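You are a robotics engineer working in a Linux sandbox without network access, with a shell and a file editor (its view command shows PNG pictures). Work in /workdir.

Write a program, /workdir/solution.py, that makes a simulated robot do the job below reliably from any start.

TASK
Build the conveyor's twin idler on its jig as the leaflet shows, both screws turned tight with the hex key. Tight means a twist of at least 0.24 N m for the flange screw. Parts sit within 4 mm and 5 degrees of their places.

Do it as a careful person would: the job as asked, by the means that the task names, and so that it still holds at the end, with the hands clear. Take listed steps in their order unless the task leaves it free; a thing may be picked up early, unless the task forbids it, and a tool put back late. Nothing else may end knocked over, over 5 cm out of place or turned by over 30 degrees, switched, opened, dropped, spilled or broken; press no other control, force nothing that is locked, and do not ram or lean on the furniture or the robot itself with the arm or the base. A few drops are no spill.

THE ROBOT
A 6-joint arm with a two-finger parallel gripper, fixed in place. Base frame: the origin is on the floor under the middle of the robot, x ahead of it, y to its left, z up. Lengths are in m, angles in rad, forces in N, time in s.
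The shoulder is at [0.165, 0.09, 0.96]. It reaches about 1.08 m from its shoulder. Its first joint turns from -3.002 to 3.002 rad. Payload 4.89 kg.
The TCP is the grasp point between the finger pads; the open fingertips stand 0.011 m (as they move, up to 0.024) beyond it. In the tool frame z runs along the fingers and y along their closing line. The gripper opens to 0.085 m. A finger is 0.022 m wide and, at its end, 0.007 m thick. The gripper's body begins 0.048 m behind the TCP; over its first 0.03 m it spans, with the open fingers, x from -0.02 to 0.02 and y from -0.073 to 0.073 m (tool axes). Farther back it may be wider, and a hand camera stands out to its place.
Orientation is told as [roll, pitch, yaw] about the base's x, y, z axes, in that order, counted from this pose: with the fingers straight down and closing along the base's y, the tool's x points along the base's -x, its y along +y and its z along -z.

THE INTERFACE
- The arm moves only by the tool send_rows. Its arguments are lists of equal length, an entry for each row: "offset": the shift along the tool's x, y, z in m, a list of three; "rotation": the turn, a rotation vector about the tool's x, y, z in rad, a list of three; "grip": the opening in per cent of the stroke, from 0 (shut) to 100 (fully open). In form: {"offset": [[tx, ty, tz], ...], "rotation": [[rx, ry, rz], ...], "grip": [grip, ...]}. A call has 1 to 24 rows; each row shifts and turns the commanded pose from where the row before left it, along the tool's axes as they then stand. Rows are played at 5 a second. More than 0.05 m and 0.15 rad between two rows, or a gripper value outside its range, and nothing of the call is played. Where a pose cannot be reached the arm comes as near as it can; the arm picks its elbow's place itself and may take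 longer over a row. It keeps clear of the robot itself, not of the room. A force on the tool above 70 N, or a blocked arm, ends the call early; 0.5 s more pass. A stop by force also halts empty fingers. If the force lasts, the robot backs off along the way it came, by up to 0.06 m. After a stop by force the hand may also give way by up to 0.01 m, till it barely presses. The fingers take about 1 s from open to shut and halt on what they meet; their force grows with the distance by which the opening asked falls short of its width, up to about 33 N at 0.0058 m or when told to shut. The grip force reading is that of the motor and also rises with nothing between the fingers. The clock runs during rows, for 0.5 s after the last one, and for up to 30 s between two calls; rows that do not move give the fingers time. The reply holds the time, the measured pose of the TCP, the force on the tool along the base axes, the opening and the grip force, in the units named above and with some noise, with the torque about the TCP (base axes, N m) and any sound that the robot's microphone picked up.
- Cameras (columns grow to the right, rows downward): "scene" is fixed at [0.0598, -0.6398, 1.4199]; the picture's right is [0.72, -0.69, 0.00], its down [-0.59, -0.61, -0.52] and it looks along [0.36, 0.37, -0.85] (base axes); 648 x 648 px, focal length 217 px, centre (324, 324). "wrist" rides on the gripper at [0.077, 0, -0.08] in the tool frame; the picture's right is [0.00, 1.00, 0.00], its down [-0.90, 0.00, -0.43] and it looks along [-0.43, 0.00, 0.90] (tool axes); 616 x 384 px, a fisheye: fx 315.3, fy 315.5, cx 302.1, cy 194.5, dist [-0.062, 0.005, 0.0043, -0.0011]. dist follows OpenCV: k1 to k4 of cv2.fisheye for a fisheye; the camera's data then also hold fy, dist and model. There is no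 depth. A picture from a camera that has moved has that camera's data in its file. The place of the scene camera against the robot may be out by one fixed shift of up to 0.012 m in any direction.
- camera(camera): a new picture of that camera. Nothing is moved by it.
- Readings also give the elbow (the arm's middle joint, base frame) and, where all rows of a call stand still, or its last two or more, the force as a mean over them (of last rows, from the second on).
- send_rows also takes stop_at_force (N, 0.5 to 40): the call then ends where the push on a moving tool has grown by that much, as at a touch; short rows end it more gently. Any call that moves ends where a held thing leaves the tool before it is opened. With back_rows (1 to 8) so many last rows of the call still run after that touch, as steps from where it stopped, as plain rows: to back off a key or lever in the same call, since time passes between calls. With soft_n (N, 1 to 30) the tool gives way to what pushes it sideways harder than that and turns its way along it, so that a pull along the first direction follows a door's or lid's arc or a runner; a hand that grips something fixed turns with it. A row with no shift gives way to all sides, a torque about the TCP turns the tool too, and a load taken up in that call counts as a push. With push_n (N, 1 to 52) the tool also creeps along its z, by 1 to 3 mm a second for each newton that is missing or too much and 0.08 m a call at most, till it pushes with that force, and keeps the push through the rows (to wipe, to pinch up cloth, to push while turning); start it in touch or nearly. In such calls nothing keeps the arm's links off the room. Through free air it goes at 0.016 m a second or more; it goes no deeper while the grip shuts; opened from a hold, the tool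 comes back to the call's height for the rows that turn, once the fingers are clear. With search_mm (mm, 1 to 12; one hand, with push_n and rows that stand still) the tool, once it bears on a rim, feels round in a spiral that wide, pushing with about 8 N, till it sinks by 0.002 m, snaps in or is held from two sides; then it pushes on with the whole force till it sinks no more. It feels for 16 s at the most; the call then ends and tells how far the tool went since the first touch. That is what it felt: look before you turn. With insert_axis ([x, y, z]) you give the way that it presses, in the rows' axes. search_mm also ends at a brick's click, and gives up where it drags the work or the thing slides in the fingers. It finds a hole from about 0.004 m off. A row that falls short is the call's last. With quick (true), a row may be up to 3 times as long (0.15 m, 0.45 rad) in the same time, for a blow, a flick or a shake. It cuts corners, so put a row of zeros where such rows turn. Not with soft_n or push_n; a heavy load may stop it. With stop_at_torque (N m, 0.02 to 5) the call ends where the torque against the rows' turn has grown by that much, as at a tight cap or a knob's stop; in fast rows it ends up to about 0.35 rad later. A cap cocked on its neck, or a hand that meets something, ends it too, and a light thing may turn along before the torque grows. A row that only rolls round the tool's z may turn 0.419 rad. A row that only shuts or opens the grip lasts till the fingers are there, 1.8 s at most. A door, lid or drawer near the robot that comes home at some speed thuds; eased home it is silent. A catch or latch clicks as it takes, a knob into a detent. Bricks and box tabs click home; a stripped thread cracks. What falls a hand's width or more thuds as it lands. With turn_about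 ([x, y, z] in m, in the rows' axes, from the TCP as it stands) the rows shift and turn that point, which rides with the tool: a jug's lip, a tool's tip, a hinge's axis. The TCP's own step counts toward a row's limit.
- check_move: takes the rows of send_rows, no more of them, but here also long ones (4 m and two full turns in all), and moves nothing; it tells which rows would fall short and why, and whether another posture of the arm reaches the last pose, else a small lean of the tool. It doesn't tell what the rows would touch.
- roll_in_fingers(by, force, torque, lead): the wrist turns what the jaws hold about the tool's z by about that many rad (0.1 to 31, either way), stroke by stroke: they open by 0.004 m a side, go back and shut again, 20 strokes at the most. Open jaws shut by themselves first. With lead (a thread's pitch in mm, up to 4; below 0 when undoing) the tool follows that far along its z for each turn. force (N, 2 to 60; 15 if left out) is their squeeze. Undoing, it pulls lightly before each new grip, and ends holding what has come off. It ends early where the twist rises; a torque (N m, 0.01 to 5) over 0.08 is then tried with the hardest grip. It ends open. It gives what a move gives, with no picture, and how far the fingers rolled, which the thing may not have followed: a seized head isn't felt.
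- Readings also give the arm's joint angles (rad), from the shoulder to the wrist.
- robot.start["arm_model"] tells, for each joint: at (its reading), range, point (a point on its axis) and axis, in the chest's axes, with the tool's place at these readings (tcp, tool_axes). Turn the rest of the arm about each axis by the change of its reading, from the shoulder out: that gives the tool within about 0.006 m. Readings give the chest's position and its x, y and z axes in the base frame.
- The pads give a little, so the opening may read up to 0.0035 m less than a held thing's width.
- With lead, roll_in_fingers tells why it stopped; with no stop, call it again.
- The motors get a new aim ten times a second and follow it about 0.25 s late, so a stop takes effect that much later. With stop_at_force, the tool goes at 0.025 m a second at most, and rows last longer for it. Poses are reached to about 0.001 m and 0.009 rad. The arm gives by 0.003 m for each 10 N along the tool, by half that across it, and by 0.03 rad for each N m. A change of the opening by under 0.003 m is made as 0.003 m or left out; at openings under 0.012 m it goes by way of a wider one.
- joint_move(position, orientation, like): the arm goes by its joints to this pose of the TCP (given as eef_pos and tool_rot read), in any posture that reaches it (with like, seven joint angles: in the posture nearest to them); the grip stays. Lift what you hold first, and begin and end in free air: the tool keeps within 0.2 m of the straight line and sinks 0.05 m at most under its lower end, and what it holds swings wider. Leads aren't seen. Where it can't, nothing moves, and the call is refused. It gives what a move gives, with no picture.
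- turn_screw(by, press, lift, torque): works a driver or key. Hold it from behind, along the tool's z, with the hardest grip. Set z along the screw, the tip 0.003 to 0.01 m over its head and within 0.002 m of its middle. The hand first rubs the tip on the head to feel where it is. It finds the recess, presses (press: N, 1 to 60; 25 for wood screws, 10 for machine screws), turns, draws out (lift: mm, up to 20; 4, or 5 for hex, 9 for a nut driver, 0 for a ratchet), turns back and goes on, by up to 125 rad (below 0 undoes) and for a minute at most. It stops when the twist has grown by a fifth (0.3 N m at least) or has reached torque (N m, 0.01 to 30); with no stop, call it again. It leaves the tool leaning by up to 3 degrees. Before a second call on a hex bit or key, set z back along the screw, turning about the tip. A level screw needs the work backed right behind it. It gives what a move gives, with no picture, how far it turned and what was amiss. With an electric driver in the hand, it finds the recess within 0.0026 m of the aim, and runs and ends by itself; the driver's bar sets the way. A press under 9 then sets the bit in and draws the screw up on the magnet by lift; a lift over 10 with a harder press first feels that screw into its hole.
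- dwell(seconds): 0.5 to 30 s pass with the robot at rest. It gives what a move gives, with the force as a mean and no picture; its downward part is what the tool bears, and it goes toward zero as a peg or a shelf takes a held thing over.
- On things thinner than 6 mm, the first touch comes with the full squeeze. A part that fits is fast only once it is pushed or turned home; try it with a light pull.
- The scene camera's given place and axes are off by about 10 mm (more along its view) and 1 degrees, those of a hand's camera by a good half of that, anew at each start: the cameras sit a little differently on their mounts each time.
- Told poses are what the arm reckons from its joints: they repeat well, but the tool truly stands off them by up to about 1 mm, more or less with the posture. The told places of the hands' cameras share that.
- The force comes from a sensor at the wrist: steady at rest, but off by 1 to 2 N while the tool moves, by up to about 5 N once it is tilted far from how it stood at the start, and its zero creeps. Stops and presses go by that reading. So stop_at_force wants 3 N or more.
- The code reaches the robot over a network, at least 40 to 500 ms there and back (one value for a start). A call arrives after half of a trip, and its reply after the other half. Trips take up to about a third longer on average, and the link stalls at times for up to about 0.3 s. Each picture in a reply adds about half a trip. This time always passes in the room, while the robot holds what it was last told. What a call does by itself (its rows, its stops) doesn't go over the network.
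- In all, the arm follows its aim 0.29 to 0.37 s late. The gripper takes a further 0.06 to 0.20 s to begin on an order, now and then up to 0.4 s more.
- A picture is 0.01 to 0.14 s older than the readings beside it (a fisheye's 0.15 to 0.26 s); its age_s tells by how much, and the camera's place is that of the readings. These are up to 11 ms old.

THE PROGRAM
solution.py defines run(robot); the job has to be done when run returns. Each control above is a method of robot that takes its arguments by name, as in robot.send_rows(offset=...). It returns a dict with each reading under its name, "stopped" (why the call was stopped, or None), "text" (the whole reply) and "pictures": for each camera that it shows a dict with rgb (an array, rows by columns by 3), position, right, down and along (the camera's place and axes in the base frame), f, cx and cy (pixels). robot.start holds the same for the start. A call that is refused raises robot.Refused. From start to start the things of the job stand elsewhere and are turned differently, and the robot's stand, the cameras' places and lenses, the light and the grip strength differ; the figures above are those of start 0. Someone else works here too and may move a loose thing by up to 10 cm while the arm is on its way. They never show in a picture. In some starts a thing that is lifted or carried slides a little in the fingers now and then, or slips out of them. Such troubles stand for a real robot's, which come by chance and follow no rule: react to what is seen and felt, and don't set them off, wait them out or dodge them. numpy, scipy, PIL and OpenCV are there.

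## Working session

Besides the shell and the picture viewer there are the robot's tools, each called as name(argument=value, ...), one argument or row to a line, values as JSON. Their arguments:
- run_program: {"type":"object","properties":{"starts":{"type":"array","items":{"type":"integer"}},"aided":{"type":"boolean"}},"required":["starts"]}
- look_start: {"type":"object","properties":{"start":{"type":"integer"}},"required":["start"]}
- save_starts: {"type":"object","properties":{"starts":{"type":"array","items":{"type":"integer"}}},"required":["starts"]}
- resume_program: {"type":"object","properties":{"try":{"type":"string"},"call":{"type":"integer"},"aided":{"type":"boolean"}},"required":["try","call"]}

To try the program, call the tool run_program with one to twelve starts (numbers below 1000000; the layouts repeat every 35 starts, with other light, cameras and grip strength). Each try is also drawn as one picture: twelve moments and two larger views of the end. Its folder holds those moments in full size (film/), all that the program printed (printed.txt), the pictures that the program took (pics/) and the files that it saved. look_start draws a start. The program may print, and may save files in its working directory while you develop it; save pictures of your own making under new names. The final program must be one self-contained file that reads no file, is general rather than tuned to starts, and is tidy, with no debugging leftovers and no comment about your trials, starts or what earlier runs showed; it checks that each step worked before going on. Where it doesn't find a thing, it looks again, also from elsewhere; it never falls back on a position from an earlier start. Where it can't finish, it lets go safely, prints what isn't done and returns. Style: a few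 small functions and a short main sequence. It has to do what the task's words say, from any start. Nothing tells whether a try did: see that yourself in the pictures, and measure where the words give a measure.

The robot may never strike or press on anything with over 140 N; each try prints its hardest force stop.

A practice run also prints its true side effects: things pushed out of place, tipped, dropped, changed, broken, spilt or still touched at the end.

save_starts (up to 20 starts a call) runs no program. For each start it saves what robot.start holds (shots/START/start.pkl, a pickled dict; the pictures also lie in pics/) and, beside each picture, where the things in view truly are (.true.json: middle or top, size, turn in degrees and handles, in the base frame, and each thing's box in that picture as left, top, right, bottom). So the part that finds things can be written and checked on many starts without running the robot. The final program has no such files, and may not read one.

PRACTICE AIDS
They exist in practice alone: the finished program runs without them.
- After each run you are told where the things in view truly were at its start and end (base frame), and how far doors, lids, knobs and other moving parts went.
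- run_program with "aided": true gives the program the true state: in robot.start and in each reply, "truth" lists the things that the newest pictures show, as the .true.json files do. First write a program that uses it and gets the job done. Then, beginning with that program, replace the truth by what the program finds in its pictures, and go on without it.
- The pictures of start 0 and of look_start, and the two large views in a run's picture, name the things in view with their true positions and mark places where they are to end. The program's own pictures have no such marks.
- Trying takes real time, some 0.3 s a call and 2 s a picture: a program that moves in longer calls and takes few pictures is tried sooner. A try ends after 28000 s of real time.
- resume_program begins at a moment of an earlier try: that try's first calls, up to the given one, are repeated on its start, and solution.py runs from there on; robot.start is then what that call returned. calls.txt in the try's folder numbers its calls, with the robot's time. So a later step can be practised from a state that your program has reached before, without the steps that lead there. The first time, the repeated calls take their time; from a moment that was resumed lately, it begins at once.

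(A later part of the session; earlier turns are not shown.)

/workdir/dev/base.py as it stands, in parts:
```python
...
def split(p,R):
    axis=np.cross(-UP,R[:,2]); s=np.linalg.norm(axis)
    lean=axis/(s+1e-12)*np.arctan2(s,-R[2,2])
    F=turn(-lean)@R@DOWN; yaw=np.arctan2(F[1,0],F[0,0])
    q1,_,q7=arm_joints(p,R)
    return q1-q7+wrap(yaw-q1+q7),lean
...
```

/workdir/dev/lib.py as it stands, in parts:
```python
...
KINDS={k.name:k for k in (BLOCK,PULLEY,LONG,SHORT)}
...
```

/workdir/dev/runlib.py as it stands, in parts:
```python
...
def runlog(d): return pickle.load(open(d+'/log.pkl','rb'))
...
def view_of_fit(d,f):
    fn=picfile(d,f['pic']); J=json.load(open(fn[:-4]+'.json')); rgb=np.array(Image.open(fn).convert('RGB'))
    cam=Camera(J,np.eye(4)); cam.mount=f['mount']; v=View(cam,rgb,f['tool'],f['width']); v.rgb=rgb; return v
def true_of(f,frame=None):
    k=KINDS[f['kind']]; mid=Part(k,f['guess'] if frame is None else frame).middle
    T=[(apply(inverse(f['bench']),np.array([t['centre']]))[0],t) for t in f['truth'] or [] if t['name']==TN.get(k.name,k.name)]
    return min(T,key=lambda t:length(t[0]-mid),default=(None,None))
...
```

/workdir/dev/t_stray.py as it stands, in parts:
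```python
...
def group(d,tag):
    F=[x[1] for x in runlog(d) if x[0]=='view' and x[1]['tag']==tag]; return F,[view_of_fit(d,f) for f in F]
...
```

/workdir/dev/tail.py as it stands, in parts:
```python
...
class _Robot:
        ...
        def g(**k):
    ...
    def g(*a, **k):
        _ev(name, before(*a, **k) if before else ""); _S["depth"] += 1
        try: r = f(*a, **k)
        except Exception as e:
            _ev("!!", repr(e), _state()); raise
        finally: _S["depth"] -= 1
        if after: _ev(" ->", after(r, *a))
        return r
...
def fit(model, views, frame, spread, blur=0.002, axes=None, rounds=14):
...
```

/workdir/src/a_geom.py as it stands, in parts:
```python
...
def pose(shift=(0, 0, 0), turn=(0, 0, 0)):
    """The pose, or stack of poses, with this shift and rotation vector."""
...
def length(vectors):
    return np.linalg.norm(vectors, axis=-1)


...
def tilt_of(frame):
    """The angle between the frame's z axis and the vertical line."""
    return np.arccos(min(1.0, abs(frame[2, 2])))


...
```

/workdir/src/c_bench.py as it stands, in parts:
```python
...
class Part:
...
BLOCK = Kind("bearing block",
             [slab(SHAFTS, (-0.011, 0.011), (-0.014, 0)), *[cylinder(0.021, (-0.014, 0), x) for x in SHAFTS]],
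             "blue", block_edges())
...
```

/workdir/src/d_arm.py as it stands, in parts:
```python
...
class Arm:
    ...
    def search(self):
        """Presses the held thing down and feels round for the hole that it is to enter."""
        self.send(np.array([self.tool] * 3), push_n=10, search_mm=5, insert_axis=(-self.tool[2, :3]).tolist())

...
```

run_program(
  starts=[106,107,108,109,110,111,112,119,120,121,122,123],
  aided=true,
)

```text
start 106: the program ran to its end; ended at 1207 s after 612 calls; force stops 0; side effects: none; picture: runs/029_start106/film.png
truly, at the start (base frame, m): bearing block middle [0.532, -0.124, 0.727], turned -44.0 degrees; belt pulley middle [0.948, -0.007, 0.73], turned 89.0 degrees; belt pulley middle [0.589, 0.018, 0.726], turned 35.0 degrees; short spacer middle [0.771, 0.075, 0.73], turned 91.0 degrees; short spacer middle [0.752, 0.153, 0.724], turned 147.0 degrees; belt pulley middle [0.807, -0.221, 0.726], turned 38.0 degrees; belt pulley middle [0.674, -0.079, 0.73], turned 176.0 degrees; long spacer middle [0.809, -0.037, 0.736], turned -126.0 degrees; long spacer middle [0.721, 0.104, 0.73], turned -114.0 degrees; belt pulley middle [0.712, -0.216, 0.726], turned -163.0 degrees; belt pulley middle [0.732, -0.295, 0.726], turned -33.0 degrees; bearing block middle [0.632, -0.355, 0.727], turned 26.0 degrees; guard pin middle [0.667, 0.026, 0.774], turned -135.0 degrees; flange screw middle [0.497, -0.165, 0.754], turned -135.0 degrees; flange screw middle [0.469, -0.193, 0.754], turned -135.0 degrees
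truly, at the end (base frame, m): bearing block middle [0.681, -0.15, 0.826], turned 45.0 degrees; belt pulley middle [0.707, -0.125, 0.813], turned 89.0 degrees; belt pulley middle [0.656, -0.176, 0.78], turned 36.0 degrees; belt pulley middle [0.656, -0.176, 0.758], turned 33.0 degrees; belt pulley middle [0.655, -0.176, 0.813], turned 173.0 degrees; long spacer middle [0.707, -0.125, 0.797], turned -126.0 degrees; long spacer middle [0.655, -0.176, 0.797], turned -114.0 degrees; belt pulley middle [0.707, -0.125, 0.78], turned 175.0 degrees; belt pulley middle [0.707, -0.125, 0.758], turned -34.0 degrees; bearing block middle [0.681, -0.151, 0.745], turned 45.0 degrees; guard pin middle [0.681, -0.151, 0.795], turned -135.0 degrees; flange screw middle [0.655, -0.176, 0.833], turned -120.0 degrees; flange screw middle [0.706, -0.125, 0.833], turned -119.0 degrees; t-handle hex key middle [0.433, -0.227, 0.777], turned -45.0 degrees; leaflet middle [0.897, -0.322, 0.853], turned -136.0 degrees

start 107: the program ran to its end; ended at 1254 s after 654 calls; force stops 0; side effects: none; picture: runs/029_start107/film.png
truly, at the start (base frame, m): bearing block middle [0.485, -0.679, 0.73], turned -21.0 degrees; belt pulley middle [0.456, -0.471, 0.726], turned 165.0 degrees; belt pulley middle [0.61, -0.76, 0.726], turned 179.0 degrees; short spacer middle [0.648, -0.447, 0.724], turned 67.0 degrees; short spacer middle [0.693, -0.572, 0.73], turned -117.0 degrees; belt pulley middle [0.712, -0.445, 0.726], turned 49.0 degrees; belt pulley middle [0.419, -0.551, 0.732], turned -71.0 degrees; long spacer middle [0.385, -0.471, 0.73], turned -177.0 degrees; long spacer middle [0.59, -0.822, 0.73], turned 74.0 degrees; belt pulley middle [0.737,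 -0.736, 0.726], turned 28.0 degrees; belt pulley middle [0.291, -0.701, 0.726], turned -127.0 degrees; bearing block middle [0.141, -0.666, 0.732], turned -138.0 degrees; guard pin middle [0.54, -0.453, 0.774], turned -180.0 degrees; flange screw middle [0.285, -0.468, 0.754], turned -180.0 degrees; flange screw middle [0.245, -0.468, 0.754], turned -180.0 degrees; t-handle hex key middle [0.195, -0.468, 0.776], turned -90.0 degrees
truly, at the end (base frame, m): bearing block middle [0.425, -0.588, 0.745], turned 0.0 degrees; belt pulley middle [0.389, -0.588, 0.78], turned 167.0 degrees; belt pulley middle [0.389, -0.588, 0.758], turned 56.0 degrees; belt pulley middle [0.461, -0.588, 0.78], turned -146.0 degrees; long spacer middle [0.461, -0.588, 0.797], turned 65.0 degrees; belt pulley middle [0.461, -0.588, 0.758], turned -109.0 degrees; bearing block middle [0.425, -0.588, 0.826], turned 180.0 degrees; guard pin middle [0.425, -0.589, 0.795], turned 180.0 degrees; flange screw middle [0.389, -0.588, 0.833], turned -169.0 degrees; flange screw middle [0.461, -0.588, 0.833], turned -163.0 degrees; t-handle hex key middle [0.193, -0.467, 0.777], turned -90.0 degrees; leaflet middle [0.324, -0.871, 0.853], turned -172.0 degrees

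start 108: the program ran to its end; ended at 1313 s after 680 calls; force stops 0; side effects: none; picture: runs/029_start108/film.png
truly, at the start (base frame, m): bearing block middle [0.196, -0.512, 0.732], turned 87.0 degrees; belt pulley middle [0.679, -0.436, 0.726], turned -66.0 degrees; belt pulley middle [0.336, -0.566, 0.732], turned 168.0 degrees; short spacer middle [0.792, -0.683, 0.724], turned 70.0 degrees; short spacer middle [0.776, -0.496, 0.724], turned 93.0 degrees; belt pulley middle [0.399, -0.436, 0.726], turned 140.0 degrees; belt pulley middle [0.535, -0.426, 0.726], turned -99.0 degrees; long spacer middle [0.792, -0.569, 0.73], turned -111.0 degrees; long spacer middle [0.522, -0.666, 0.73], turned 123.0 degrees; belt pulley middle [0.642, -0.567, 0.732], turned -70.0 degrees; belt pulley middle [0.501, -0.496, 0.726], turned -26.0 degrees; bearing block middle [0.407, -0.683, 0.73], turned -114.0 degrees; guard pin middle [0.59, -0.453, 0.774], turned -180.0 degrees; flange screw middle [0.335, -0.468, 0.754], turned -180.0 degrees; flange screw middle [0.295, -0.468, 0.754], turned -180.0 degrees
truly, at the end (base frame, m): bearing block middle [0.475, -0.588, 0.826], turned 0.0 degrees; belt pulley middle [0.439, -0.588, 0.758], turned -65.0 degrees; belt pulley middle [0.511, -0.588, 0.78], turned -100.0 degrees; belt pulley middle [0.511, -0.588, 0.758], turned -65.0 degrees; belt pulley middle [0.439, -0.588, 0.78], turned -28.0 degrees; bearing block middle [0.475, -0.588, 0.745], turned -180.0 degrees; guard pin middle [0.475, -0.588, 0.795], turned -180.0 degrees; flange screw middle [0.439, -0.588, 0.833], turned -170.0 degrees; flange screw middle [0.511, -0.588, 0.833], turned -162.0 degrees; t-handle hex key middle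 [0.246, -0.467, 0.777], turned -90.0 degrees; leaflet middle [0.456, -0.89, 0.853], turned 172.0 degrees
Setback: the fingers did not get hold of the short spacer

start 109: the program ran to its end; ended at 1374 s after 684 calls; force stops 0; side effects: none; picture: runs/029_start109/film.png
truly, at the start (base frame, m): bearing block middle [0.23, -0.688, 0.73], turned -159.0 degrees; belt pulley middle [0.653, -0.791, 0.726], turned -162.0 degrees; belt pulley middle [0.393, -0.642, 0.73], turned 85.0 degrees; short spacer middle [0.681, -0.451, 0.724], turned -4.0 degrees; short spacer middle [0.497, -0.58, 0.73], turned -28.0 degrees; belt pulley middle [0.614, -0.434, 0.726], turned 83.0 degrees; belt pulley middle [0.461, -0.697, 0.726], turned -140.0 degrees; long spacer middle [0.751, -0.567, 0.73], turned 117.0 degrees; long spacer middle [0.471, -0.499, 0.73], turned 3.0 degrees; belt pulley middle [0.359, -0.448, 0.726], turned -115.0 degrees; belt pulley middle [0.342, -0.697, 0.726], turned 91.0 degrees; bearing block middle [0.421, -0.481, 0.727], turned -89.0 degrees; guard pin middle [0.54, -0.453, 0.774], turned -180.0 degrees; flange screw middle [0.285, -0.468, 0.754], turned -180.0 degrees; flange screw middle [0.245, -0.468, 0.754], turned -180.0 degrees; t-handle hex key middle [0.195, -0.468, 0.776], turned -90.0 degrees
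truly, at the end (base frame, m): bearing block middle [0.426, -0.588, 0.826], turned 180.0 degrees; belt pulley middle [0.461, -0.588, 0.758], turned 82.0 degrees; belt pulley middle [0.461, -0.588, 0.78], turned -141.0 degrees; belt pulley middle [0.389, -0.588, 0.78], turned -114.0 degrees; belt pulley middle [0.389, -0.588, 0.758], turned 104.0 degrees; bearing block middle [0.425, -0.588, 0.745], turned 0.0 degrees; guard pin middle [0.426, -0.588, 0.795], turned -180.0 degrees; flange screw middle [0.389, -0.588, 0.833], turned -164.0 degrees; flange screw middle [0.461, -0.588, 0.833], turned -162.0 degrees; t-handle hex key middle [0.193, -0.468, 0.777], turned -90.0 degrees; leaflet middle [0.357, -0.863, 0.853], turned -177.0 degrees
Setback: the pulley is not where it was

start 110: the program ran to its end; ended at 1356 s after 671 calls; force stops 0; side effects: none; picture: runs/029_start110/film.png
truly, at the start (base frame, m): bearing block middle [0.583, -0.332, 0.738], turned -38.0 degrees; belt pulley middle [0.7, 0.019, 0.726], turned 25.0 degrees; belt pulley middle [0.566, -0.151, 0.726], turned 76.0 degrees; short spacer middle [0.876, -0.048, 0.73], turned -20.0 degrees; short spacer middle [0.633, -0.2, 0.729], turned -22.0 degrees; belt pulley middle [0.789, -0.27, 0.726], turned 142.0 degrees; belt pulley middle [0.669, -0.302, 0.732], turned 2.0 degrees; long spacer middle [0.956, -0.102, 0.733], turned -60.0 degrees; long spacer middle [0.556, -0.226, 0.73], turned 142.0 degrees; belt pulley middle [0.594, -0.087, 0.726], turned 19.0 degrees; belt pulley middle [0.745, -0.336, 0.726], turned 146.0 degrees; bearing block middle [0.439, -0.467, 0.73], turned 48.0 degrees; guard pin middle [0.667, -0.045, 0.774], turned -135.0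 degrees; flange screw middle [0.497, -0.235, 0.754], turned -135.0 degrees; t-handle hex key middle [0.433, -0.299, 0.776], turned -45.0 degrees; black plug middle [0.3, -0.6, 0.728], turned -44.0 degrees
truly, at the end (base frame, m): bearing block middle [0.68, -0.221, 0.745], turned 45.0 degrees; belt pulley middle [0.656, -0.247, 0.78], turned 25.0 degrees; belt pulley middle [0.656, -0.247, 0.758], turned 153.0 degrees; long spacer middle [0.707, -0.196, 0.797], turned -49.0 degrees; belt pulley middle [0.707, -0.196, 0.78], turned 19.0 degrees; belt pulley middle [0.707, -0.196, 0.758], turned 146.0 degrees; bearing block middle [0.681, -0.221, 0.826], turned 45.0 degrees; guard pin middle [0.681, -0.221, 0.795], turned -136.0 degrees; flange screw middle [0.655, -0.247, 0.833], turned -110.0 degrees; flange screw middle [0.706, -0.196, 0.833], turned -116.0 degrees; t-handle hex key middle [0.435, -0.299, 0.777], turned -45.0 degrees; leaflet middle [0.834, -0.442, 0.853], turned -134.0 degrees
Setback: the pulley is not where it was

start 111: the program ran to its end; ended at 1858 s after 935 calls; force stops 0; side effects: none; picture: runs/029_start111/film.png
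truly, at the start (base frame, m): bearing block middle [0.457, -0.724, 0.73], turned 82.0 degrees; belt pulley middle [0.606, -0.493, 0.726], turned 150.0 degrees; belt pulley middle [0.709, -0.575, 0.731], turned 51.0 degrees; short spacer middle [0.425, -0.497, 0.724], turned -43.0 degrees; short spacer middle [0.71, -0.708, 0.729], turned 164.0 degrees; belt pulley middle [0.548, -0.78, 0.726], turned -3.0 degrees; belt pulley middle [0.71, -0.48, 0.726], turned -168.0 degrees; long spacer middle [0.742, -0.635, 0.73], turned -162.0 degrees; long spacer middle [0.366, -0.742, 0.73], turned -132.0 degrees; belt pulley middle [0.638, -0.6, 0.732], turned 18.0 degrees; belt pulley middle [0.249, -0.767, 0.726], turned -87.0 degrees; bearing block middle [0.41, -0.553, 0.727], turned -3.0 degrees; guard pin middle [0.54, -0.503, 0.774], turned -180.0 degrees; flange screw middle [0.285, -0.518, 0.754], turned -180.0 degrees; flange screw middle [0.245, -0.518, 0.754], turned -180.0 degrees
truly, at the end (base frame, m): bearing block middle [0.426, -0.638, 0.826], turned 0.0 degrees; belt pulley middle [0.461, -0.638, 0.78], turned 150.0 degrees; belt pulley middle [0.461, -0.638, 0.758], turned -172.0 degrees; belt pulley middle [0.389, -0.638, 0.758], turned 28.0 degrees; belt pulley middle [0.389, -0.638, 0.78], turned -72.0 degrees; bearing block middle [0.425, -0.638, 0.745], turned 0.0 degrees; guard pin middle [0.425, -0.638, 0.795], turned 180.0 degrees; flange screw middle [0.389, -0.638, 0.833], turned -169.0 degrees; flange screw middle [0.461, -0.638, 0.833], turned -163.0 degrees; t-handle hex key middle [0.197, -0.518, 0.777], turned -90.0 degrees; leaflet middle [0.413, -0.954, 0.853], turned 173.0 degrees
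Setback: the arm was stopped: stopped in row 5: the held thing left the tool; the commanded pose is now the measured one
Setback: what is needed next was not found in a place where the hand has room
Setback: the arm was stopped: stopped in row 6: the held thing left the tool; the commanded pose is now the measured one
Setback: the arm was stopped: stopped in row 4: the held thing left the tool; the commanded pose is now the measured one

start 112: the program ran to its end; ended at 1616 s after 988 calls; force stops 0; side effects: none; picture: runs/029_start112/film.png
truly, at the start (base frame, m): bearing block middle [0.427, -0.735, 0.727], turned 176.0 degrees; belt pulley middle [0.72, -0.518, 0.726], turned 74.0 degrees; belt pulley middle [0.401, -0.523, 0.726], turned -124.0 degrees; short spacer middle [0.583, -0.545, 0.73], turned 160.0 degrees; short spacer middle [0.678, -0.794, 0.724], turned 64.0 degrees; belt pulley middle [0.455, -0.675, 0.732], turned 164.0 degrees; belt pulley middle [0.665, -0.47, 0.726], turned 85.0 degrees; long spacer middle [0.458, -0.487, 0.73], turned 131.0 degrees; long spacer middle [0.314, -0.71, 0.734], turned 30.0 degrees; belt pulley middle [0.469, -0.599, 0.732], turned -118.0 degrees; belt pulley middle [0.18, -0.769, 0.726], turned 56.0 degrees; bearing block middle [0.143, -0.667, 0.738], turned 106.0 degrees; guard pin middle [0.54, -0.503, 0.774], turned -180.0 degrees; flange screw middle [0.285, -0.518, 0.754], turned -180.0 degrees; flange screw middle [0.245, -0.518, 0.754], turned -180.0 degrees
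truly, at the end (base frame, m): bearing block middle [0.425, -0.638, 0.745], turned 180.0 degrees; belt pulley middle [0.461, -0.638, 0.78], turned -124.0 degrees; belt pulley middle [0.461, -0.638, 0.758], turned 87.0 degrees; belt pulley middle [0.389, -0.638, 0.78], turned -129.0 degrees; belt pulley middle [0.389, -0.638, 0.758], turned 71.0 degrees; bearing block middle [0.425, -0.638, 0.826], turned -180.0 degrees; guard pin middle [0.425, -0.639, 0.795], turned -180.0 degrees; flange screw middle [0.389, -0.638, 0.833], turned -171.0 degrees; flange screw middle [0.461, -0.638, 0.833], turned -164.0 degrees; t-handle hex key middle [0.194, -0.518, 0.777], turned -90.0 degrees; leaflet middle [0.406, -0.935, 0.853], turned 172.0 degrees
Setback: what is needed next was not found in a place where the hand has room
Setback: what is needed next was not found in a place where the hand has room
Setback: the pulley is not where it was
Setback: the arm was stopped: stopped in row 5: the held thing left the tool; the commanded pose is now the measured one

start 119: the program ran to its end; ended at 1519 s after 723 calls; force stops 0; side effects: none; picture: runs/029_start119/film.png
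truly, at the start (base frame, m): bearing block middle [0.474, -0.568, 0.727], turned -177.0 degrees; belt pulley middle [0.499, -0.497, 0.726], turned 124.0 degrees; belt pulley middle [0.442, -0.748, 0.726], turned -138.0 degrees; short spacer middle [0.355, -0.759, 0.724], turned -125.0 degrees; short spacer middle [0.597, -0.456, 0.724], turned 9.0 degrees; belt pulley middle [0.688, -0.482, 0.726], turned 74.0 degrees; belt pulley middle [0.813, -0.519, 0.726], turned 118.0 degrees; long spacer middle [0.437, -0.679, 0.736], turned -43.0 degrees; long spacer middle [0.672, -0.786, 0.73], turned 0.0 degrees; belt pulley middle [0.52, -0.791, 0.726], turned -84.0 degrees; belt pulley middle [0.251, -0.756, 0.726], turned -105.0 degrees; bearing block middle [0.575, -0.676, 0.736], turned 125.0 degrees; guard pin middle [0.59, -0.503, 0.774], turned -180.0 degrees; flange screw middle [0.335, -0.518, 0.754], turned -180.0 degrees; flange screw middle [0.295, -0.518, 0.754], turned -180.0 degrees; t-handle hex key middle [0.245, -0.518, 0.776], turned -90.0 degrees
truly, at the end (base frame, m): bearing block middle [0.475, -0.638, 0.826], turned -180.0 degrees; belt pulley middle [0.511, -0.638, 0.78], turned 123.0 degrees; belt pulley middle [0.439, -0.638, 0.758], turned -133.0 degrees; belt pulley middle [0.511, -0.638, 0.758], turned 70.0 degrees; belt pulley middle [0.439, -0.638, 0.78], turned -90.0 degrees; bearing block middle [0.475, -0.638, 0.745], turned -180.0 degrees; guard pin middle [0.474, -0.639, 0.795], turned -178.0 degrees; flange screw middle [0.439, -0.638, 0.833], turned -170.0 degrees; flange screw middle [0.511, -0.638, 0.833], turned -166.0 degrees; t-handle hex key middle [0.244, -0.518, 0.777], turned -90.0 degrees; leaflet middle [0.46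, -0.947, 0.853], turned 179.0 degrees
Setback: the arm was stopped: stopped in row 5: the held thing left the tool; the commanded pose is now the measured one

start 120: the program ran to its end; ended at 2356 s after 1308 calls; force stops 0; side effects: none; picture: runs/029_start120/film.png
truly, at the start (base frame, m): bearing block middle [0.15, -0.616, 0.727], turned -84.0 degrees; belt pulley middle [0.571, -0.574, 0.731], turned 47.0 degrees; belt pulley middle [0.804, -0.73, 0.726], turned 79.0 degrees; short spacer middle [0.674, -0.483, 0.729], turned -119.0 degrees; short spacer middle [0.495, -0.536, 0.728], turned 69.0 degrees; belt pulley middle [0.485, -0.692, 0.726], turned 24.0 degrees; belt pulley middle [0.722, -0.613, 0.732], turned -115.0 degrees; long spacer middle [0.807, -0.595, 0.73], turned 34.0 degrees; long spacer middle [0.63, -0.418, 0.73], turned -14.0 degrees; belt pulley middle [0.746, -0.753, 0.726], turned 73.0 degrees; belt pulley middle [0.35, -0.716, 0.726], turned -128.0 degrees; bearing block middle [0.394, -0.59, 0.733], turned 102.0 degrees; guard pin middle [0.59, -0.453, 0.774], turned -180.0 degrees; flange screw middle [0.335, -0.468, 0.754], turned -180.0 degrees; flange screw middle [0.295, -0.468, 0.754], turned -180.0 degrees; t-handle hex key middle [0.245, -0.468, 0.776], turned -90.0 degrees
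truly, at the end (base frame, m): bearing block middle [0.475, -0.588, 0.745], turned 0.0 degrees; belt pulley middle [0.511, -0.588, 0.78], turned 45.0 degrees; belt pulley middle [0.439, -0.588, 0.758], turned 19.0 degrees; belt pulley middle [0.439, -0.588, 0.78], turned -27.0 degrees; long spacer middle [0.511, -0.588, 0.797], turned 42.0 degrees; belt pulley middle [0.511, -0.588, 0.758], turned -119.0 degrees; bearing block middle [0.475, -0.588, 0.826], turned -180.0 degrees; guard pin middle [0.475, -0.588, 0.795], turned -173.0 degrees; flange screw middle [0.439, -0.588, 0.833], turned -172.0 degrees; flange screw middle [0.511, -0.588, 0.833], turned -80.0 degrees; t-handle hex key middle [0.244, -0.468, 0.777], turned -90.0 degrees; leaflet middle [0.455, -0.885, 0.853], turned 179.0 degrees
Setback: the arm was stopped: stopped in row 5: the held thing left the tool; the commanded pose is now the measured one
Setback: the arm was stopped: stopped in row 5: the held thing left the tool; the commanded pose is now the measured one
Setback: the arm was stopped: stopped in row 5: the held thing left the tool; the commanded pose is now the measured one
Setback: the flange screw has slipped out of the fingers
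Setback: the fingers did not get hold of the flange screw

start 121: the program ran to its end; ended at 1221 s after 600 calls; force stops 0; side effects: none; picture: runs/029_start121/film.png
truly, at the start (base frame, m): bearing block middle [0.553, -0.105, 0.727], turned -55.0 degrees; belt pulley middle [0.733, 0.12, 0.726], turned -48.0 degrees; belt pulley middle [0.755, -0.124, 0.732], turned 164.0 degrees; short spacer middle [0.609, -0.004, 0.724], turned -72.0 degrees; belt pulley middle [0.783, -0.21, 0.726], turned 178.0 degrees; belt pulley middle [0.482, -0.132, 0.729], turned -43.0 degrees; long spacer middle [0.646, 0.074, 0.73], turned -10.0 degrees; long spacer middle [0.822, 0.045, 0.736], turned 172.0 degrees; belt pulley middle [1.024, -0.094, 0.726], turned -49.0 degrees; belt pulley middle [0.67, -0.081, 0.73], turned 82.0 degrees; bearing block middle [0.61, -0.339, 0.736], turned -41.0 degrees; guard pin middle [0.667, 0.026, 0.774], turned -135.0 degrees; flange screw middle [0.497, -0.165, 0.754], turned -135.0 degrees; flange screw middle [0.469, -0.193, 0.754], turned -135.0 degrees; t-handle hex key middle [0.433, -0.228, 0.776], turned -45.0 degrees
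truly, at the end (base frame, m): bearing block middle [0.681, -0.15, 0.745], turned -135.0 degrees; belt pulley middle [0.707, -0.125, 0.758], turned -46.0 degrees; belt pulley middle [0.656, -0.176, 0.78], turned 165.0 degrees; belt pulley middle [0.656, -0.176, 0.758], turned -177.0 degrees; long spacer middle [0.706, -0.125, 0.797], turned -11.0 degrees; belt pulley middle [0.707, -0.125, 0.78], turned 105.0 degrees; bearing block middle [0.68, -0.151, 0.826], turned 45.0 degrees; guard pin middle [0.681, -0.151, 0.795], turned -135.0 degrees; flange screw middle [0.655, -0.176, 0.833], turned -124.0 degrees; flange screw middle [0.706, -0.125, 0.833], turned -118.0 degrees; t-handle hex key middle [0.431, -0.229, 0.777], turned -45.0 degrees; leaflet middle [0.877, -0.341, 0.853], turned -139.0 degrees

start 122: the program ran to its end; ended at 1425 s after 806 calls; force stops 0; side effects: none; picture: runs/029_start122/film.png
truly, at the start (base frame, m): bearing block middle [0.134, -0.672, 0.73], turned -10.0 degrees; belt pulley middle [0.507, -0.494, 0.726], turned -76.0 degrees; belt pulley middle [0.502, -0.584, 0.73], turned -160.0 degrees; short spacer middle [0.786, -0.639, 0.724], turned -135.0 degrees; short spacer middle [0.569, -0.597, 0.728], turned 77.0 degrees; belt pulley middle [0.531, -0.689, 0.731], turned -118.0 degrees; belt pulley middle [0.726, -0.783, 0.726], turned 52.0 degrees; long spacer middle [0.507, -0.796, 0.73], turned 161.0 degrees; long spacer middle [0.419, -0.682, 0.736], turned -50.0 degrees; belt pulley middle [0.4, -0.453, 0.726], turned -124.0 degrees; belt pulley middle [0.19, -0.593, 0.732], turned -123.0 degrees; bearing block middle [0.296, -0.618, 0.741], turned 98.0 degrees; guard pin middle [0.59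, -0.503, 0.774], turned -180.0 degrees; flange screw middle [0.335, -0.518, 0.754], turned -180.0 degrees; flange screw middle [0.295, -0.518, 0.754], turned -180.0 degrees; t-handle hex key middle [0.245, -0.518, 0.776], turned -90.0 degrees
truly, at the end (base frame, m): bearing block middle [0.475, -0.638, 0.826], turned 0.0 degrees; belt pulley middle [0.439, -0.638, 0.758], turned -78.0 degrees; belt pulley middle [0.439, -0.638, 0.78], turned -32.0 degrees; belt pulley middle [0.511, -0.638, 0.78], turned -124.0 degrees; belt pulley middle [0.511, -0.638, 0.758], turned -105.0 degrees; bearing block middle [0.475, -0.638, 0.745], turned -180.0 degrees; guard pin middle [0.475, -0.638, 0.795], turned -180.0 degrees; flange screw middle [0.439, -0.638, 0.833], turned -170.0 degrees; flange screw middle [0.511, -0.638, 0.833], turned -161.0 degrees; t-handle hex key middle [0.246, -0.519, 0.777], turned -90.0 degrees; leaflet middle [0.437, -0.937, 0.853], turned 177.0 degrees
Setback: the arm was stopped: stopped in row 4: the held thing left the tool; the commanded pose is now the measured one

start 123: the program ran to its end; ended at 1216 s after 600 calls; force stops 0; side effects: none; picture: runs/029_start123/film.png
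truly, at the start (base frame, m): bearing block middle [0.329, -0.414, 0.727], turned -89.0 degrees; belt pulley middle [0.582, -0.393, 0.726], turned -121.0 degrees; belt pulley middle [0.65, -0.7, 0.726], turned -106.0 degrees; short spacer middle [0.344, -0.615, 0.724], turned -57.0 degrees; short spacer middle [0.382, -0.497, 0.73], turned 87.0 degrees; belt pulley middle [0.238, -0.66, 0.726], turned -121.0 degrees; belt pulley middle [0.497, -0.512, 0.732], turned -133.0 degrees; long spacer middle [0.532, -0.674, 0.73], turned 95.0 degrees; long spacer middle [0.417, -0.698, 0.73], turned 23.0 degrees; belt pulley middle [0.642, -0.495, 0.726], turned -34.0 degrees; belt pulley middle [0.245, -0.517, 0.731], turned 94.0 degrees; bearing block middle [-0.028, -0.629, 0.727], turned 15.0 degrees; guard pin middle [0.44, -0.403, 0.774], turned -180.0 degrees; flange screw middle [0.185, -0.418, 0.754], turned -180.0 degrees; flange screw middle [0.145, -0.418, 0.754], turned -180.0 degrees; t-handle hex key middle [0.095, -0.418, 0.776], turned -90.0 degrees
truly, at the end (base frame, m): bearing block middle [0.325, -0.538, 0.745], turned 0.0 degrees; belt pulley middle [0.361, -0.538, 0.78], turned -119.0 degrees; belt pulley middle [0.361, -0.538, 0.758], turned -105.0 degrees; belt pulley middle [0.289, -0.538, 0.78], turned -129.0 degrees; belt pulley middle [0.289, -0.538, 0.758], turned -31.0 degrees; bearing block middle [0.326, -0.538, 0.826], turned 0.0 degrees; guard pin middle [0.325, -0.538, 0.795], turned -180.0 degrees; flange screw middle [0.289, -0.538, 0.833], turned -155.0 degrees; flange screw middle [0.361, -0.538, 0.833], turned -164.0 degrees; t-handle hex key middle [0.096, -0.417, 0.777], turned -90.0 degrees; leaflet middle [0.395, -0.841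, 0.853], turned -177.0 degrees
```

```bash
cd /workdir
for s in 106 107 108 109 110 111 112 119 120 121 122 123; do echo -n "$s: "; python - <<EOF
import pickle,re
L=open('runs/029_start$s/events.txt').read().split('\n')
out=[]
for i,l in enumerate(L):
    if 'roll -0.05' in l:
        p=[x for x in L[i-3:i] if 'roll' in x or 'stroke' in x][-1]; out.append(re.search(r'\[([^\]]*)\]',p).group(1).split(',')[-1].strip())
print('twists',out, 'searches',sum('SEARCH' in l for l in L))
EOF
done; for s in 111 112 120 108; do echo == $s; grep -n "!!\|find_stray\|SOUND\|shove" runs/029_start$s/events.txt | cut -c1-170 | awk '{k=$0; sub(/^[0-9]+: *[0-9.]+ #[0-9]+ */,"",k); if(k!=p) print; p=k}' | sed 's/Setback//; s/the arm was stopped: stopped in//; s/the commanded pose is now the measured one//' | cut -c1-140; done
```

```text
106: twists ['0.04', '0.38', '0.43'] searches 0
107: twists ['0.04', '0.38', '0.04', '0.39'] searches 0
108: twists ['0.35', '0.39'] searches 1
109: twists ['0.05', '0.38', '0.05', '0.41'] searches 0
110: twists ['0.41', '0.06', '0.4'] searches 0
111: twists ['0.02', '0.35', '0.38'] searches 0
112: twists ['0.03', '0.38', '0.0', '0.4'] searches 0
119: twists ['0.01', '0.36', '0.01', '0.42'] searches 0
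120: twists ['0.02', '0.41', '0.02', '0.37'] searches 0
121: twists ['0.05', '0.38', '0.05', '0.43'] searches 1
122: twists ['0.36', '0.37'] searches 4
123: twists ['0.03', '0.4', '0.04', '0.41'] searches 0
== 111
42:  306.4 #164   !! (' row 5: the held thing left the tool; ') tcp[  0.9 142.7 160.7] F[-
90:  616.3 #345    !! ('what is needed next was not found in a place where the hand has room') tcp[181.4 146.2  60.1] F[0.0, -0.6, 0.0] w50.
142:  929.3 #528   !! (' row 6: the held thing left the tool; ') tcp[ 89.8 108.3 161.2] F[
168: 1103.3 #634   !! (' row 4: the held thing left the tool; ') tcp[  71.9 -160.   144.8]
== 112
31:  213.1 #141    !! ('what is needed next was not found in a place where the hand has room') tcp[-245.1 -130.7   59.3] F[-0.2, -0.7, 0.7] 
45:  325.9 #229    !! ('what is needed next was not found in a place where the hand has room') tcp[-244.5 -131.4   59. ] F[0.3, 0.3, -0.4] w
142:  771.0 #535    !! ('the pulley is not where it was') tcp[295.4 118.7  59.8] F[0.3, 0.3, 0.2] w50.3
165:  909.0 #640   !! (' row 5: the held thing left the tool; ') tcp[163.2 148.7  60.7] F[
== 120
63:  351.3 #202   !! (' row 5: the held thing left the tool; ') tcp[246.3 -24.1 160.1] F[0
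179:  862.1 #534   !! (' row 5: the held thing left the tool; ') tcp[  0.5 130.7  59.6] F[
221: 1184.1 #690   !! (' row 5: the held thing left the tool; ') tcp[-41.5  42.8 180.2] F[
232: 1302.7 #772   find_stray flange screw
243: 1369.7 #796   !! ('the hand has no room to put the flange screw in') tcp[-13.4 170.7  68.4] F[-0.2, -0.3, -2.3] w5.9
257: 1432.8 #831   !! ('the hand has no room to put the flange screw in') tcp[  0.2 124.4  68.4] F[0.3, -0.5, -0.4] w5.9
273: 1488.5 #868   !! (' row 3: the held thing left the tool; ') tcp[  2.6 146.  100. ] F[
277: 1493.8 #872   !! ('the flange screw has slipped out of the fingers') tcp[-176.7  118.3   90.5] F[0.7, 0.1, 0.0] w0.0
288: 1612.8 #956   find_stray flange screw
299: 1686.0 #982   !! ('the hand has no room to put the flange screw in') tcp[  6.8 111.4  67.2] F[0.0, -0.3, -0.3] w11.5
310: 1743.7 #1016   !! ('the fingers did not get hold of the flange screw') tcp[-10.6 146.1  25.9] F[-0.9, 0.1, 1.0] w0.0
321: 1864.8 #1098   find_stray flange screw
== 108
51:  308.8 #175   !! ('the fingers did not get hold of the short spacer') tcp[314.5 -91.3  27.3] F[-0.1, 0.1, 0.2] w0.0
```

```bash
cd /workdir && sed -n '20,45p' runs/029_start112/events.txt | cut -c1-150 | grep -v "survey\|free_hand\|let_go"; echo; sed -n '80,90p' runs/029_start111/events.txt | cut -c1-150; echo; sed -n '221,345p' runs/029_start120/events.txt | cut -c1-150 | grep "pitch\|let_go flange\|TRUE\|score\|!!" | sed 's/flange screw/S/' | cut -c1-125 | head -50
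```

```text
  157.9 #103    -> bearing block at [  2.6 -97.    6.9] tilt 0 pitch 0 slack 15 w 22
  161.7 #105      TRUE in hand err [-0.6 -0.2  0.3] tilt 0 (thought 0) z 60
  163.4 #106  insert bearing block [ 0.  0. 32.]
  184.9 #116  feel_top 
  194.9 #123   -> top of bearing block -0.8
  194.9 #123  pick 
  194.9 #123   reach_for 
  203.3 #129    fit pic19 score 0.38 shift[ 3.  -0.1  0. ] tilt 0>0
  208.2 #135    fit pic20 score 0.77 shift[-3.   0.5  0. ] tilt 0>0
  213.1 #141    fit pic21 score 0.38 shift[3.1 0.1 0. ] tilt 0>0
  213.1 #141    !! Setback('what is needed next was not found in a place where the hand has room') tcp[-245.1 -130.7   59.3] F[-0.2, -0.7, 0.7] w49.9
  213.1 #141   !! Setback('what is needed next was not found in a place where the hand has room') tcp[-245.1 -130.7   59.3] F[-0.2, -0.7, 0.7] w49.9
  217.6 #144  feel_top 
  227.0 #150   -> top of pulley None
  297.9 #211  take_stock 
  297.9 #211   -> bea[-282  -30   19]0.79 lon[ 33 151  10]0.85 pul[240 168   7]0.83 pul[-25 116   7]0.80 pul[20 90  7]0.80 pul[296 120   7]0.77 lon[-1
  297.9 #211  pick 
  297.9 #211   reach_for 
  316.3 #217    fit pic37 score 0.38 shift[ 3.5  0.1 -0. ] tilt 0>0
  321.1 #223    fit pic38 score 0.75 shift[-3.6  0.2 -0. ] tilt 0>0
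  325.9 #229    fit pic39 score 0.37 shift[ 3.2 -0.2 -0. ] tilt 0>0
  325.9 #229    !! Setback('what is needed next was not found in a place where the hand has room') tcp[-244.5 -131.4   59. ] F[0.3, 0.3, -0.4] w50.3

  562.2 #310      TRUE in hand err [ 0.1  0.6 -1.3] tilt 0 (thought 0) z 58
  564.2 #311  insert pulley [-36.   0.  67.]
  581.4 #318   let_go pulley at [-36.1  -0.9  66.6] tcp[-36.1  -0.9  77.4] F[-0.3, -0.8, 0.8] w33.5
  584.7 #320  feel_top 
  595.4 #327   -> top of pulley 0.0
  595.4 #327  pick 
  595.4 #327   reach_for 
  603.3 #333    fit pic42 score 0.41 shift[ 3.6  0.3 -0. ] tilt 0>0
  610.0 #339    fit pic43 score 0.55 shift[-3.4  0.9 -0. ] tilt 0>0
  616.3 #345    fit pic44 score 0.41 shift[ 3.6 -0.7  0. ] tilt 0>0
  616.3 #345    !! Setback('what is needed next was not found in a place where the hand has room') tcp[181.4 146.2  60.1] F[0.0, -0.6, 0.0] w50.8

 1184.1 #690   !! Setback('the arm was stopped: stopped in row 5: the held thing left the tool; the commanded pose is now the
 1185.8 #691   let_go S at [-41.4  42.7 161.5] tcp[-41.5  42.8 180.2] F[0.3, 0.1, 0.0] w0.0
 1352.8 #788     -> [-22.  179.4   2.9] tilt 178 score 0.68
 1352.8 #788    -> [-22.  179.4   2.9] tilt 178 score 0.68
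 1363.5 #793    fit pic85 score 0.69 shift[-0.3  0.4 -0.4] tilt 52>52
 1363.5 #793    -> S at [-21.4 179.3   2.9] tilt 178 pitch 128 slack 12 w 8
 1367.8 #795      TRUE in hand err [ 0.9  0.3 -0.3] tilt 177 (thought 2) z 68
 1369.7 #796   !! Setback('the hand has no room to put the S in') tcp[-13.4 170.7  68.4] F[-0.2, -0.3, -2.3] w5.9
 1369.7 #796   !! Setback('the hand has no room to put the S in') tcp[-13.4 170.7  68.4] F[-0.2, -0.3, -2.3] w5.9
 1371.6 #799      TRUE in hand err [ 0.8 -0.3 -0.7] tilt 125 (thought 55) z 80
 1382.4 #802   let_go S at [ -0.3 132.7   4.6] tcp[ -0.  111.3  33.3] F[1.0, 0.0, 0.2] w5.9
 1414.9 #822    -> [ -0.2 130.5   6.7] tilt 123 score 0.75
 1426.6 #828    fit pic90 score 0.76 shift[ 0.1  0.3 -0.1] tilt 86>86
 1426.6 #828    -> S at [  0.  130.6   6.7] tilt 123 pitch 94 slack 12 w 8
 1431.1 #830      TRUE in hand err [-0.7  0.2 -0.3] tilt 124 (thought 57) z 68
 1432.8 #831   !! Setback('the hand has no room to put the S in') tcp[  0.2 124.4  68.4] F[0.3, -0.5, -0.4] w5.9
 1432.8 #831   !! Setback('the hand has no room to put the S in') tcp[  0.2 124.4  68.4] F[0.3, -0.5, -0.4] w5.9
 1434.6 #834      TRUE in hand err [ 0.2 -0.1 -0. ] tilt 78 (thought 77) z 80
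 1442.4 #837   let_go S at [  0.2 133.2  12.3] tcp[  0.3 106.   26. ] F[0.5, -0.5, -0.1] w5.9
 1442.4 #837       TRUE in hand err [-3.4  1.4  0.8] tilt 58 (thought 77) z 26
 1468.8 #856    -> [  2.2 126.6  11.1] tilt 60 score 0.76
 1480.4 #862    fit pic95 score 0.70 shift[ 0.4  0.5 -0.5] tilt 6>6
 1480.4 #862    -> S at [  2.7 127.2  11.1] tilt 60 pitch 6 slack 7 w 12
 1484.7 #864      TRUE in hand err [-0.6  0.4  0.6] tilt 57 (thought 60) z 59
 1486.5 #867      TRUE in hand err [54.2  4.6 51.4] tilt 58 (thought 60) z 100
 1488.5 #868   !! Setback('the arm was stopped: stopped in row 3: the held thing left the tool; the commanded pose is now the
 1488.5 #870      TRUE in hand err [-168.8   86.5   47.2] tilt 58 (thought 0) z 100
 1492.5 #871      TRUE in hand err [-167.6   87.1   36. ] tilt 58 (thought 0) z 90
 1493.8 #872   !! Setback('the S has slipped out of the fingers') tcp[-176.7  118.3   90.5] F[0.7, 0.1, 0.0] w0.0
 1495.4 #873   let_go S at [-179.8  119.9   71.9] tcp[-176.7  118.3   90.6] F[0.8, 0.1, 0.2] w0.0
 1667.6 #973     -> [  4.8 107.5  10.8] tilt 60 score 0.76
 1667.6 #973    -> [  4.8 107.5  10.8] tilt 60 score 0.76
 1679.4 #979    fit pic115 score 0.77 shift[ 0.4  0.7 -0.3] tilt 88>88
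 1679.4 #979    -> S at [  5.4 108.1  10.8] tilt 60 pitch 92 slack 15 w 12
 1684.2 #981      TRUE in hand err [-0.3 -0.6 -2.5] tilt 57 (thought 60) z 67
 1686.0 #982   !! Setback('the hand has no room to put the S in') tcp[  6.8 111.4  67.2] F[0.0, -0.3, -0.3] w11.5
 1686.0 #982   !! Setback('the hand has no room to put the S in') tcp[  6.8 111.4  67.2] F[0.0, -0.3, -0.3] w11.5
 1700.2 #989   let_go S at [-18.5 132.3  10.7] tcp[-21.2 127.5  30.9] F[1.9, 0.3, -0.6] w11.5
 1732.0 #1009    -> [-20.2 128.3  10.4] tilt 59 score 0.76
 1739.5 #1014    fit pic120 score 0.78 shift[-0.1  0.6 -0.2] tilt 6>6
 1739.5 #1014    -> S at [-20.6 128.9  10.4] tilt 59 pitch 6 slack 7 w 12
 1743.7 #1016   !! Setback('the fingers did not get hold of the S') tcp[-10.6 146.1  25.9] F[-0.9, 0.1, 1.0] w0.0
 1919.6 #1115     -> [-17.8 121.7  10.6] tilt 60 score 0.75
 1919.6 #1115    -> [-17.8 121.7  10.6] tilt 60 score 0.75
 1926.9 #1120    fit pic140 score 0.78 shift[-0.3  0.9 -0.3] tilt 11>11
 1926.9 #1120    -> S at [-17.8 122.7  10.6] tilt 60 pitch 11 slack 12 w 12
 1931.7 #1122      TRUE in hand err [ 0.2 -0.  -0.1] tilt 57 (thought 60) z 61
 1935.7 #1126      TRUE in hand err [-0.1 -0.7 -0.4] tilt 3 (thought 0) z 100
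 1939.7 #1128      TRUE in hand err [ 0.1  0.1 -0.3] tilt 0 (thought 0) z 64
 1944.0 #1129   let_go S at [-140.1  119.6   44. ] tcp[-144.2  116.3   64. ] F[0.8, 0.2, 0.2] w12.7
```

```bash
cd /workdir/dev && export OMP_NUM_THREADS=1 && sed -n 50,59p tail.py | cut -c1-260 && cat > t_close.py <<'EOF'
# close-look fit variants on all logged ring looks of a run
from runlib import *
import sys
np.set_printoptions(suppress=True,linewidth=200)
R={k:[] for k in ('3','1.5','both','3+fine')}
for d in sorted(glob.glob(f'/workdir/runs/{int(sys.argv[1]):03d}_*'))[int(sys.argv[2])::2]:
    for x in runlog(d):
        if x[0]!='fit': continue
        f=x[1]; K=KINDS.get(f['kind'])
        if K is None or not K.edges or tilt_of(f['guess'])>0.8: continue
        p,t=true_of(f)
        if p is None or length(p-Part(K,f['guess']).middle)>0.008: continue
        v=view_of_fit(d,f); g=f['guess']; level=pose(g[:3,3]); sp=np.array([0.003,0.003,0,0,0,0.04*(K is BLOCK)])
        a=fit(K.edges,[v],g,sp,0.003,level); b=fit(K.edges,[v],g,sp,0.0015,level); c=fit(K.edges,[v],g,sp/2,0.0013,level)
        for k,r in (('3',a),('1.5',b),('both',max(a,b,key=lambda r:r[1])),('3+fine',max(a,c,key=lambda r:r[1]))): R[k].append((1000*length((Part(K,r[0]).middle-p)[:2]),r[1]))
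for k,r in R.items():
    r=np.array(r); print(k,len(r),'err p50 p90 p98 max',np.percentile(r[:,0],[50,90,98,100]).round(1),'n>2mm',(r[:,0]>2).sum(),'score min p5',np.percentile(r[:,1],[0,5]).round(2))
EOF
(python t_close.py 29 0 > /tmp/c0 2>&1 & python t_close.py 29 1 > /tmp/c1 2>&1; wait); tail -5 /tmp/c0 /tmp/c1
```

```text
_fit = fit
def fit(model, views, frame, spread, blur=0.002, axes=None, rounds=14):
    r = _fit(model, views, frame, spread, blur, axes, rounds)
    c = _S["cell"]
    if len(views) == 1 and model is not BENCH_EDGES and axes is not None and rounds == 14:
        kind = [k.name for k in globals().values() if isinstance(k, Kind) and model in (k.edges, k.contour)]
        _LOG.append(("fit", dict(kind=kind[0] if kind else "", held=bool(c.held), pic=_S["pics"], tool=views[0].tool, width=c.arm.reply["width"], guess=frame, frame=r[0], score=r[1], truth=_S["truth"], bench=c.arm.bench, mount=c.arm.camera.mount, contour=isins
        d = inverse(views[0].tool) @ r[0]; g = inverse(views[0].tool) @ frame
        _ev(f"fit pic{_S['pics']} score {r[1]:.2f} shift{_mm((d - g)[:3, 3])} tilt {np.degrees(tilt_of(g)):.0f}>{np.degrees(tilt_of(d)):.0f}")
    return rtail: option used in invalid context -- 5
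```

```bash
tail -n 5 /tmp/c0; tail -n 5 /tmp/c1
```

```text
3 102 err p50 p90 p98 max [0.9 1.8 3.2 3.8] n>2mm 7 score min p5 [0.34 0.38]
1.5 102 err p50 p90 p98 max [0.7 1.6 1.9 2.1] n>2mm 1 score min p5 [0.35 0.57]
both 102 err p50 p90 p98 max [0.7 1.6 1.9 2.1] n>2mm 1 score min p5 [0.35 0.57]
3+fine 102 err p50 p90 p98 max [0.7 1.5 1.9 2.1] n>2mm 1 score min p5 [0.35 0.57]
3 87 err p50 p90 p98 max [0.8 1.2 3.  3.6] n>2mm 3 score min p5 [0.37 0.48]
1.5 87 err p50 p90 p98 max [0.8 1.1 1.4 1.7] n>2mm 0 score min p5 [0.48 0.57]
both 87 err p50 p90 p98 max [0.8 1.1 1.4 1.7] n>2mm 0 score min p5 [0.48 0.57]
3+fine 87 err p50 p90 p98 max [0.8 1.1 1.4 1.7] n>2mm 0 score min p5 [0.48 0.57]
```

```bash
cd /workdir; grep -n "run_down\|tighten\|stroke\|roll_in" runs/029_start106/events.txt | cut -c1-230
```

```text
139:  667.3 #419  run_down 
142:  676.5 #428   roll_in_fingers ['width: 0.0195', 'fingers rolled: 15.376', 'strokes: 7']
145:  749.0 #438   roll_in_fingers ['width: 0.0182', 'fingers rolled: 15.708', 'strokes: 6']
158:  859.7 #473  run_down 
161:  869.0 #482   roll_in_fingers ['width: 0.0182', 'fingers rolled: 19.199', 'strokes: 7']
164:  945.4 #492   roll_in_fingers ['width: 0.0182', 'fingers rolled: 14.067', 'strokes: 6']
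169: 1019.9 #505  tighten 
176: 1055.5 #521   stroke 5.4 False roll 2.50 [0.06, -0.12, 0.04] tcp[-35.4  -0.3 218.7] F[-0.2, 0.1, 7.2] w15.7
180: 1083.6 #532   stroke 5.4 True roll -1.03 [-0.07, -0.12, 0.01] tcp[-35.7   0.3 218.2] F[-0.8, 0.7, 1.2] w15.7
188: 1098.3 #545  tighten 
191: 1119.3 #553   stroke 5.4 True roll 2.17 [-0.07, -0.09, 0.02] tcp[ 36.   -0.5 218.4] F[-0.5, 0.6, 0.1] w15.7
```

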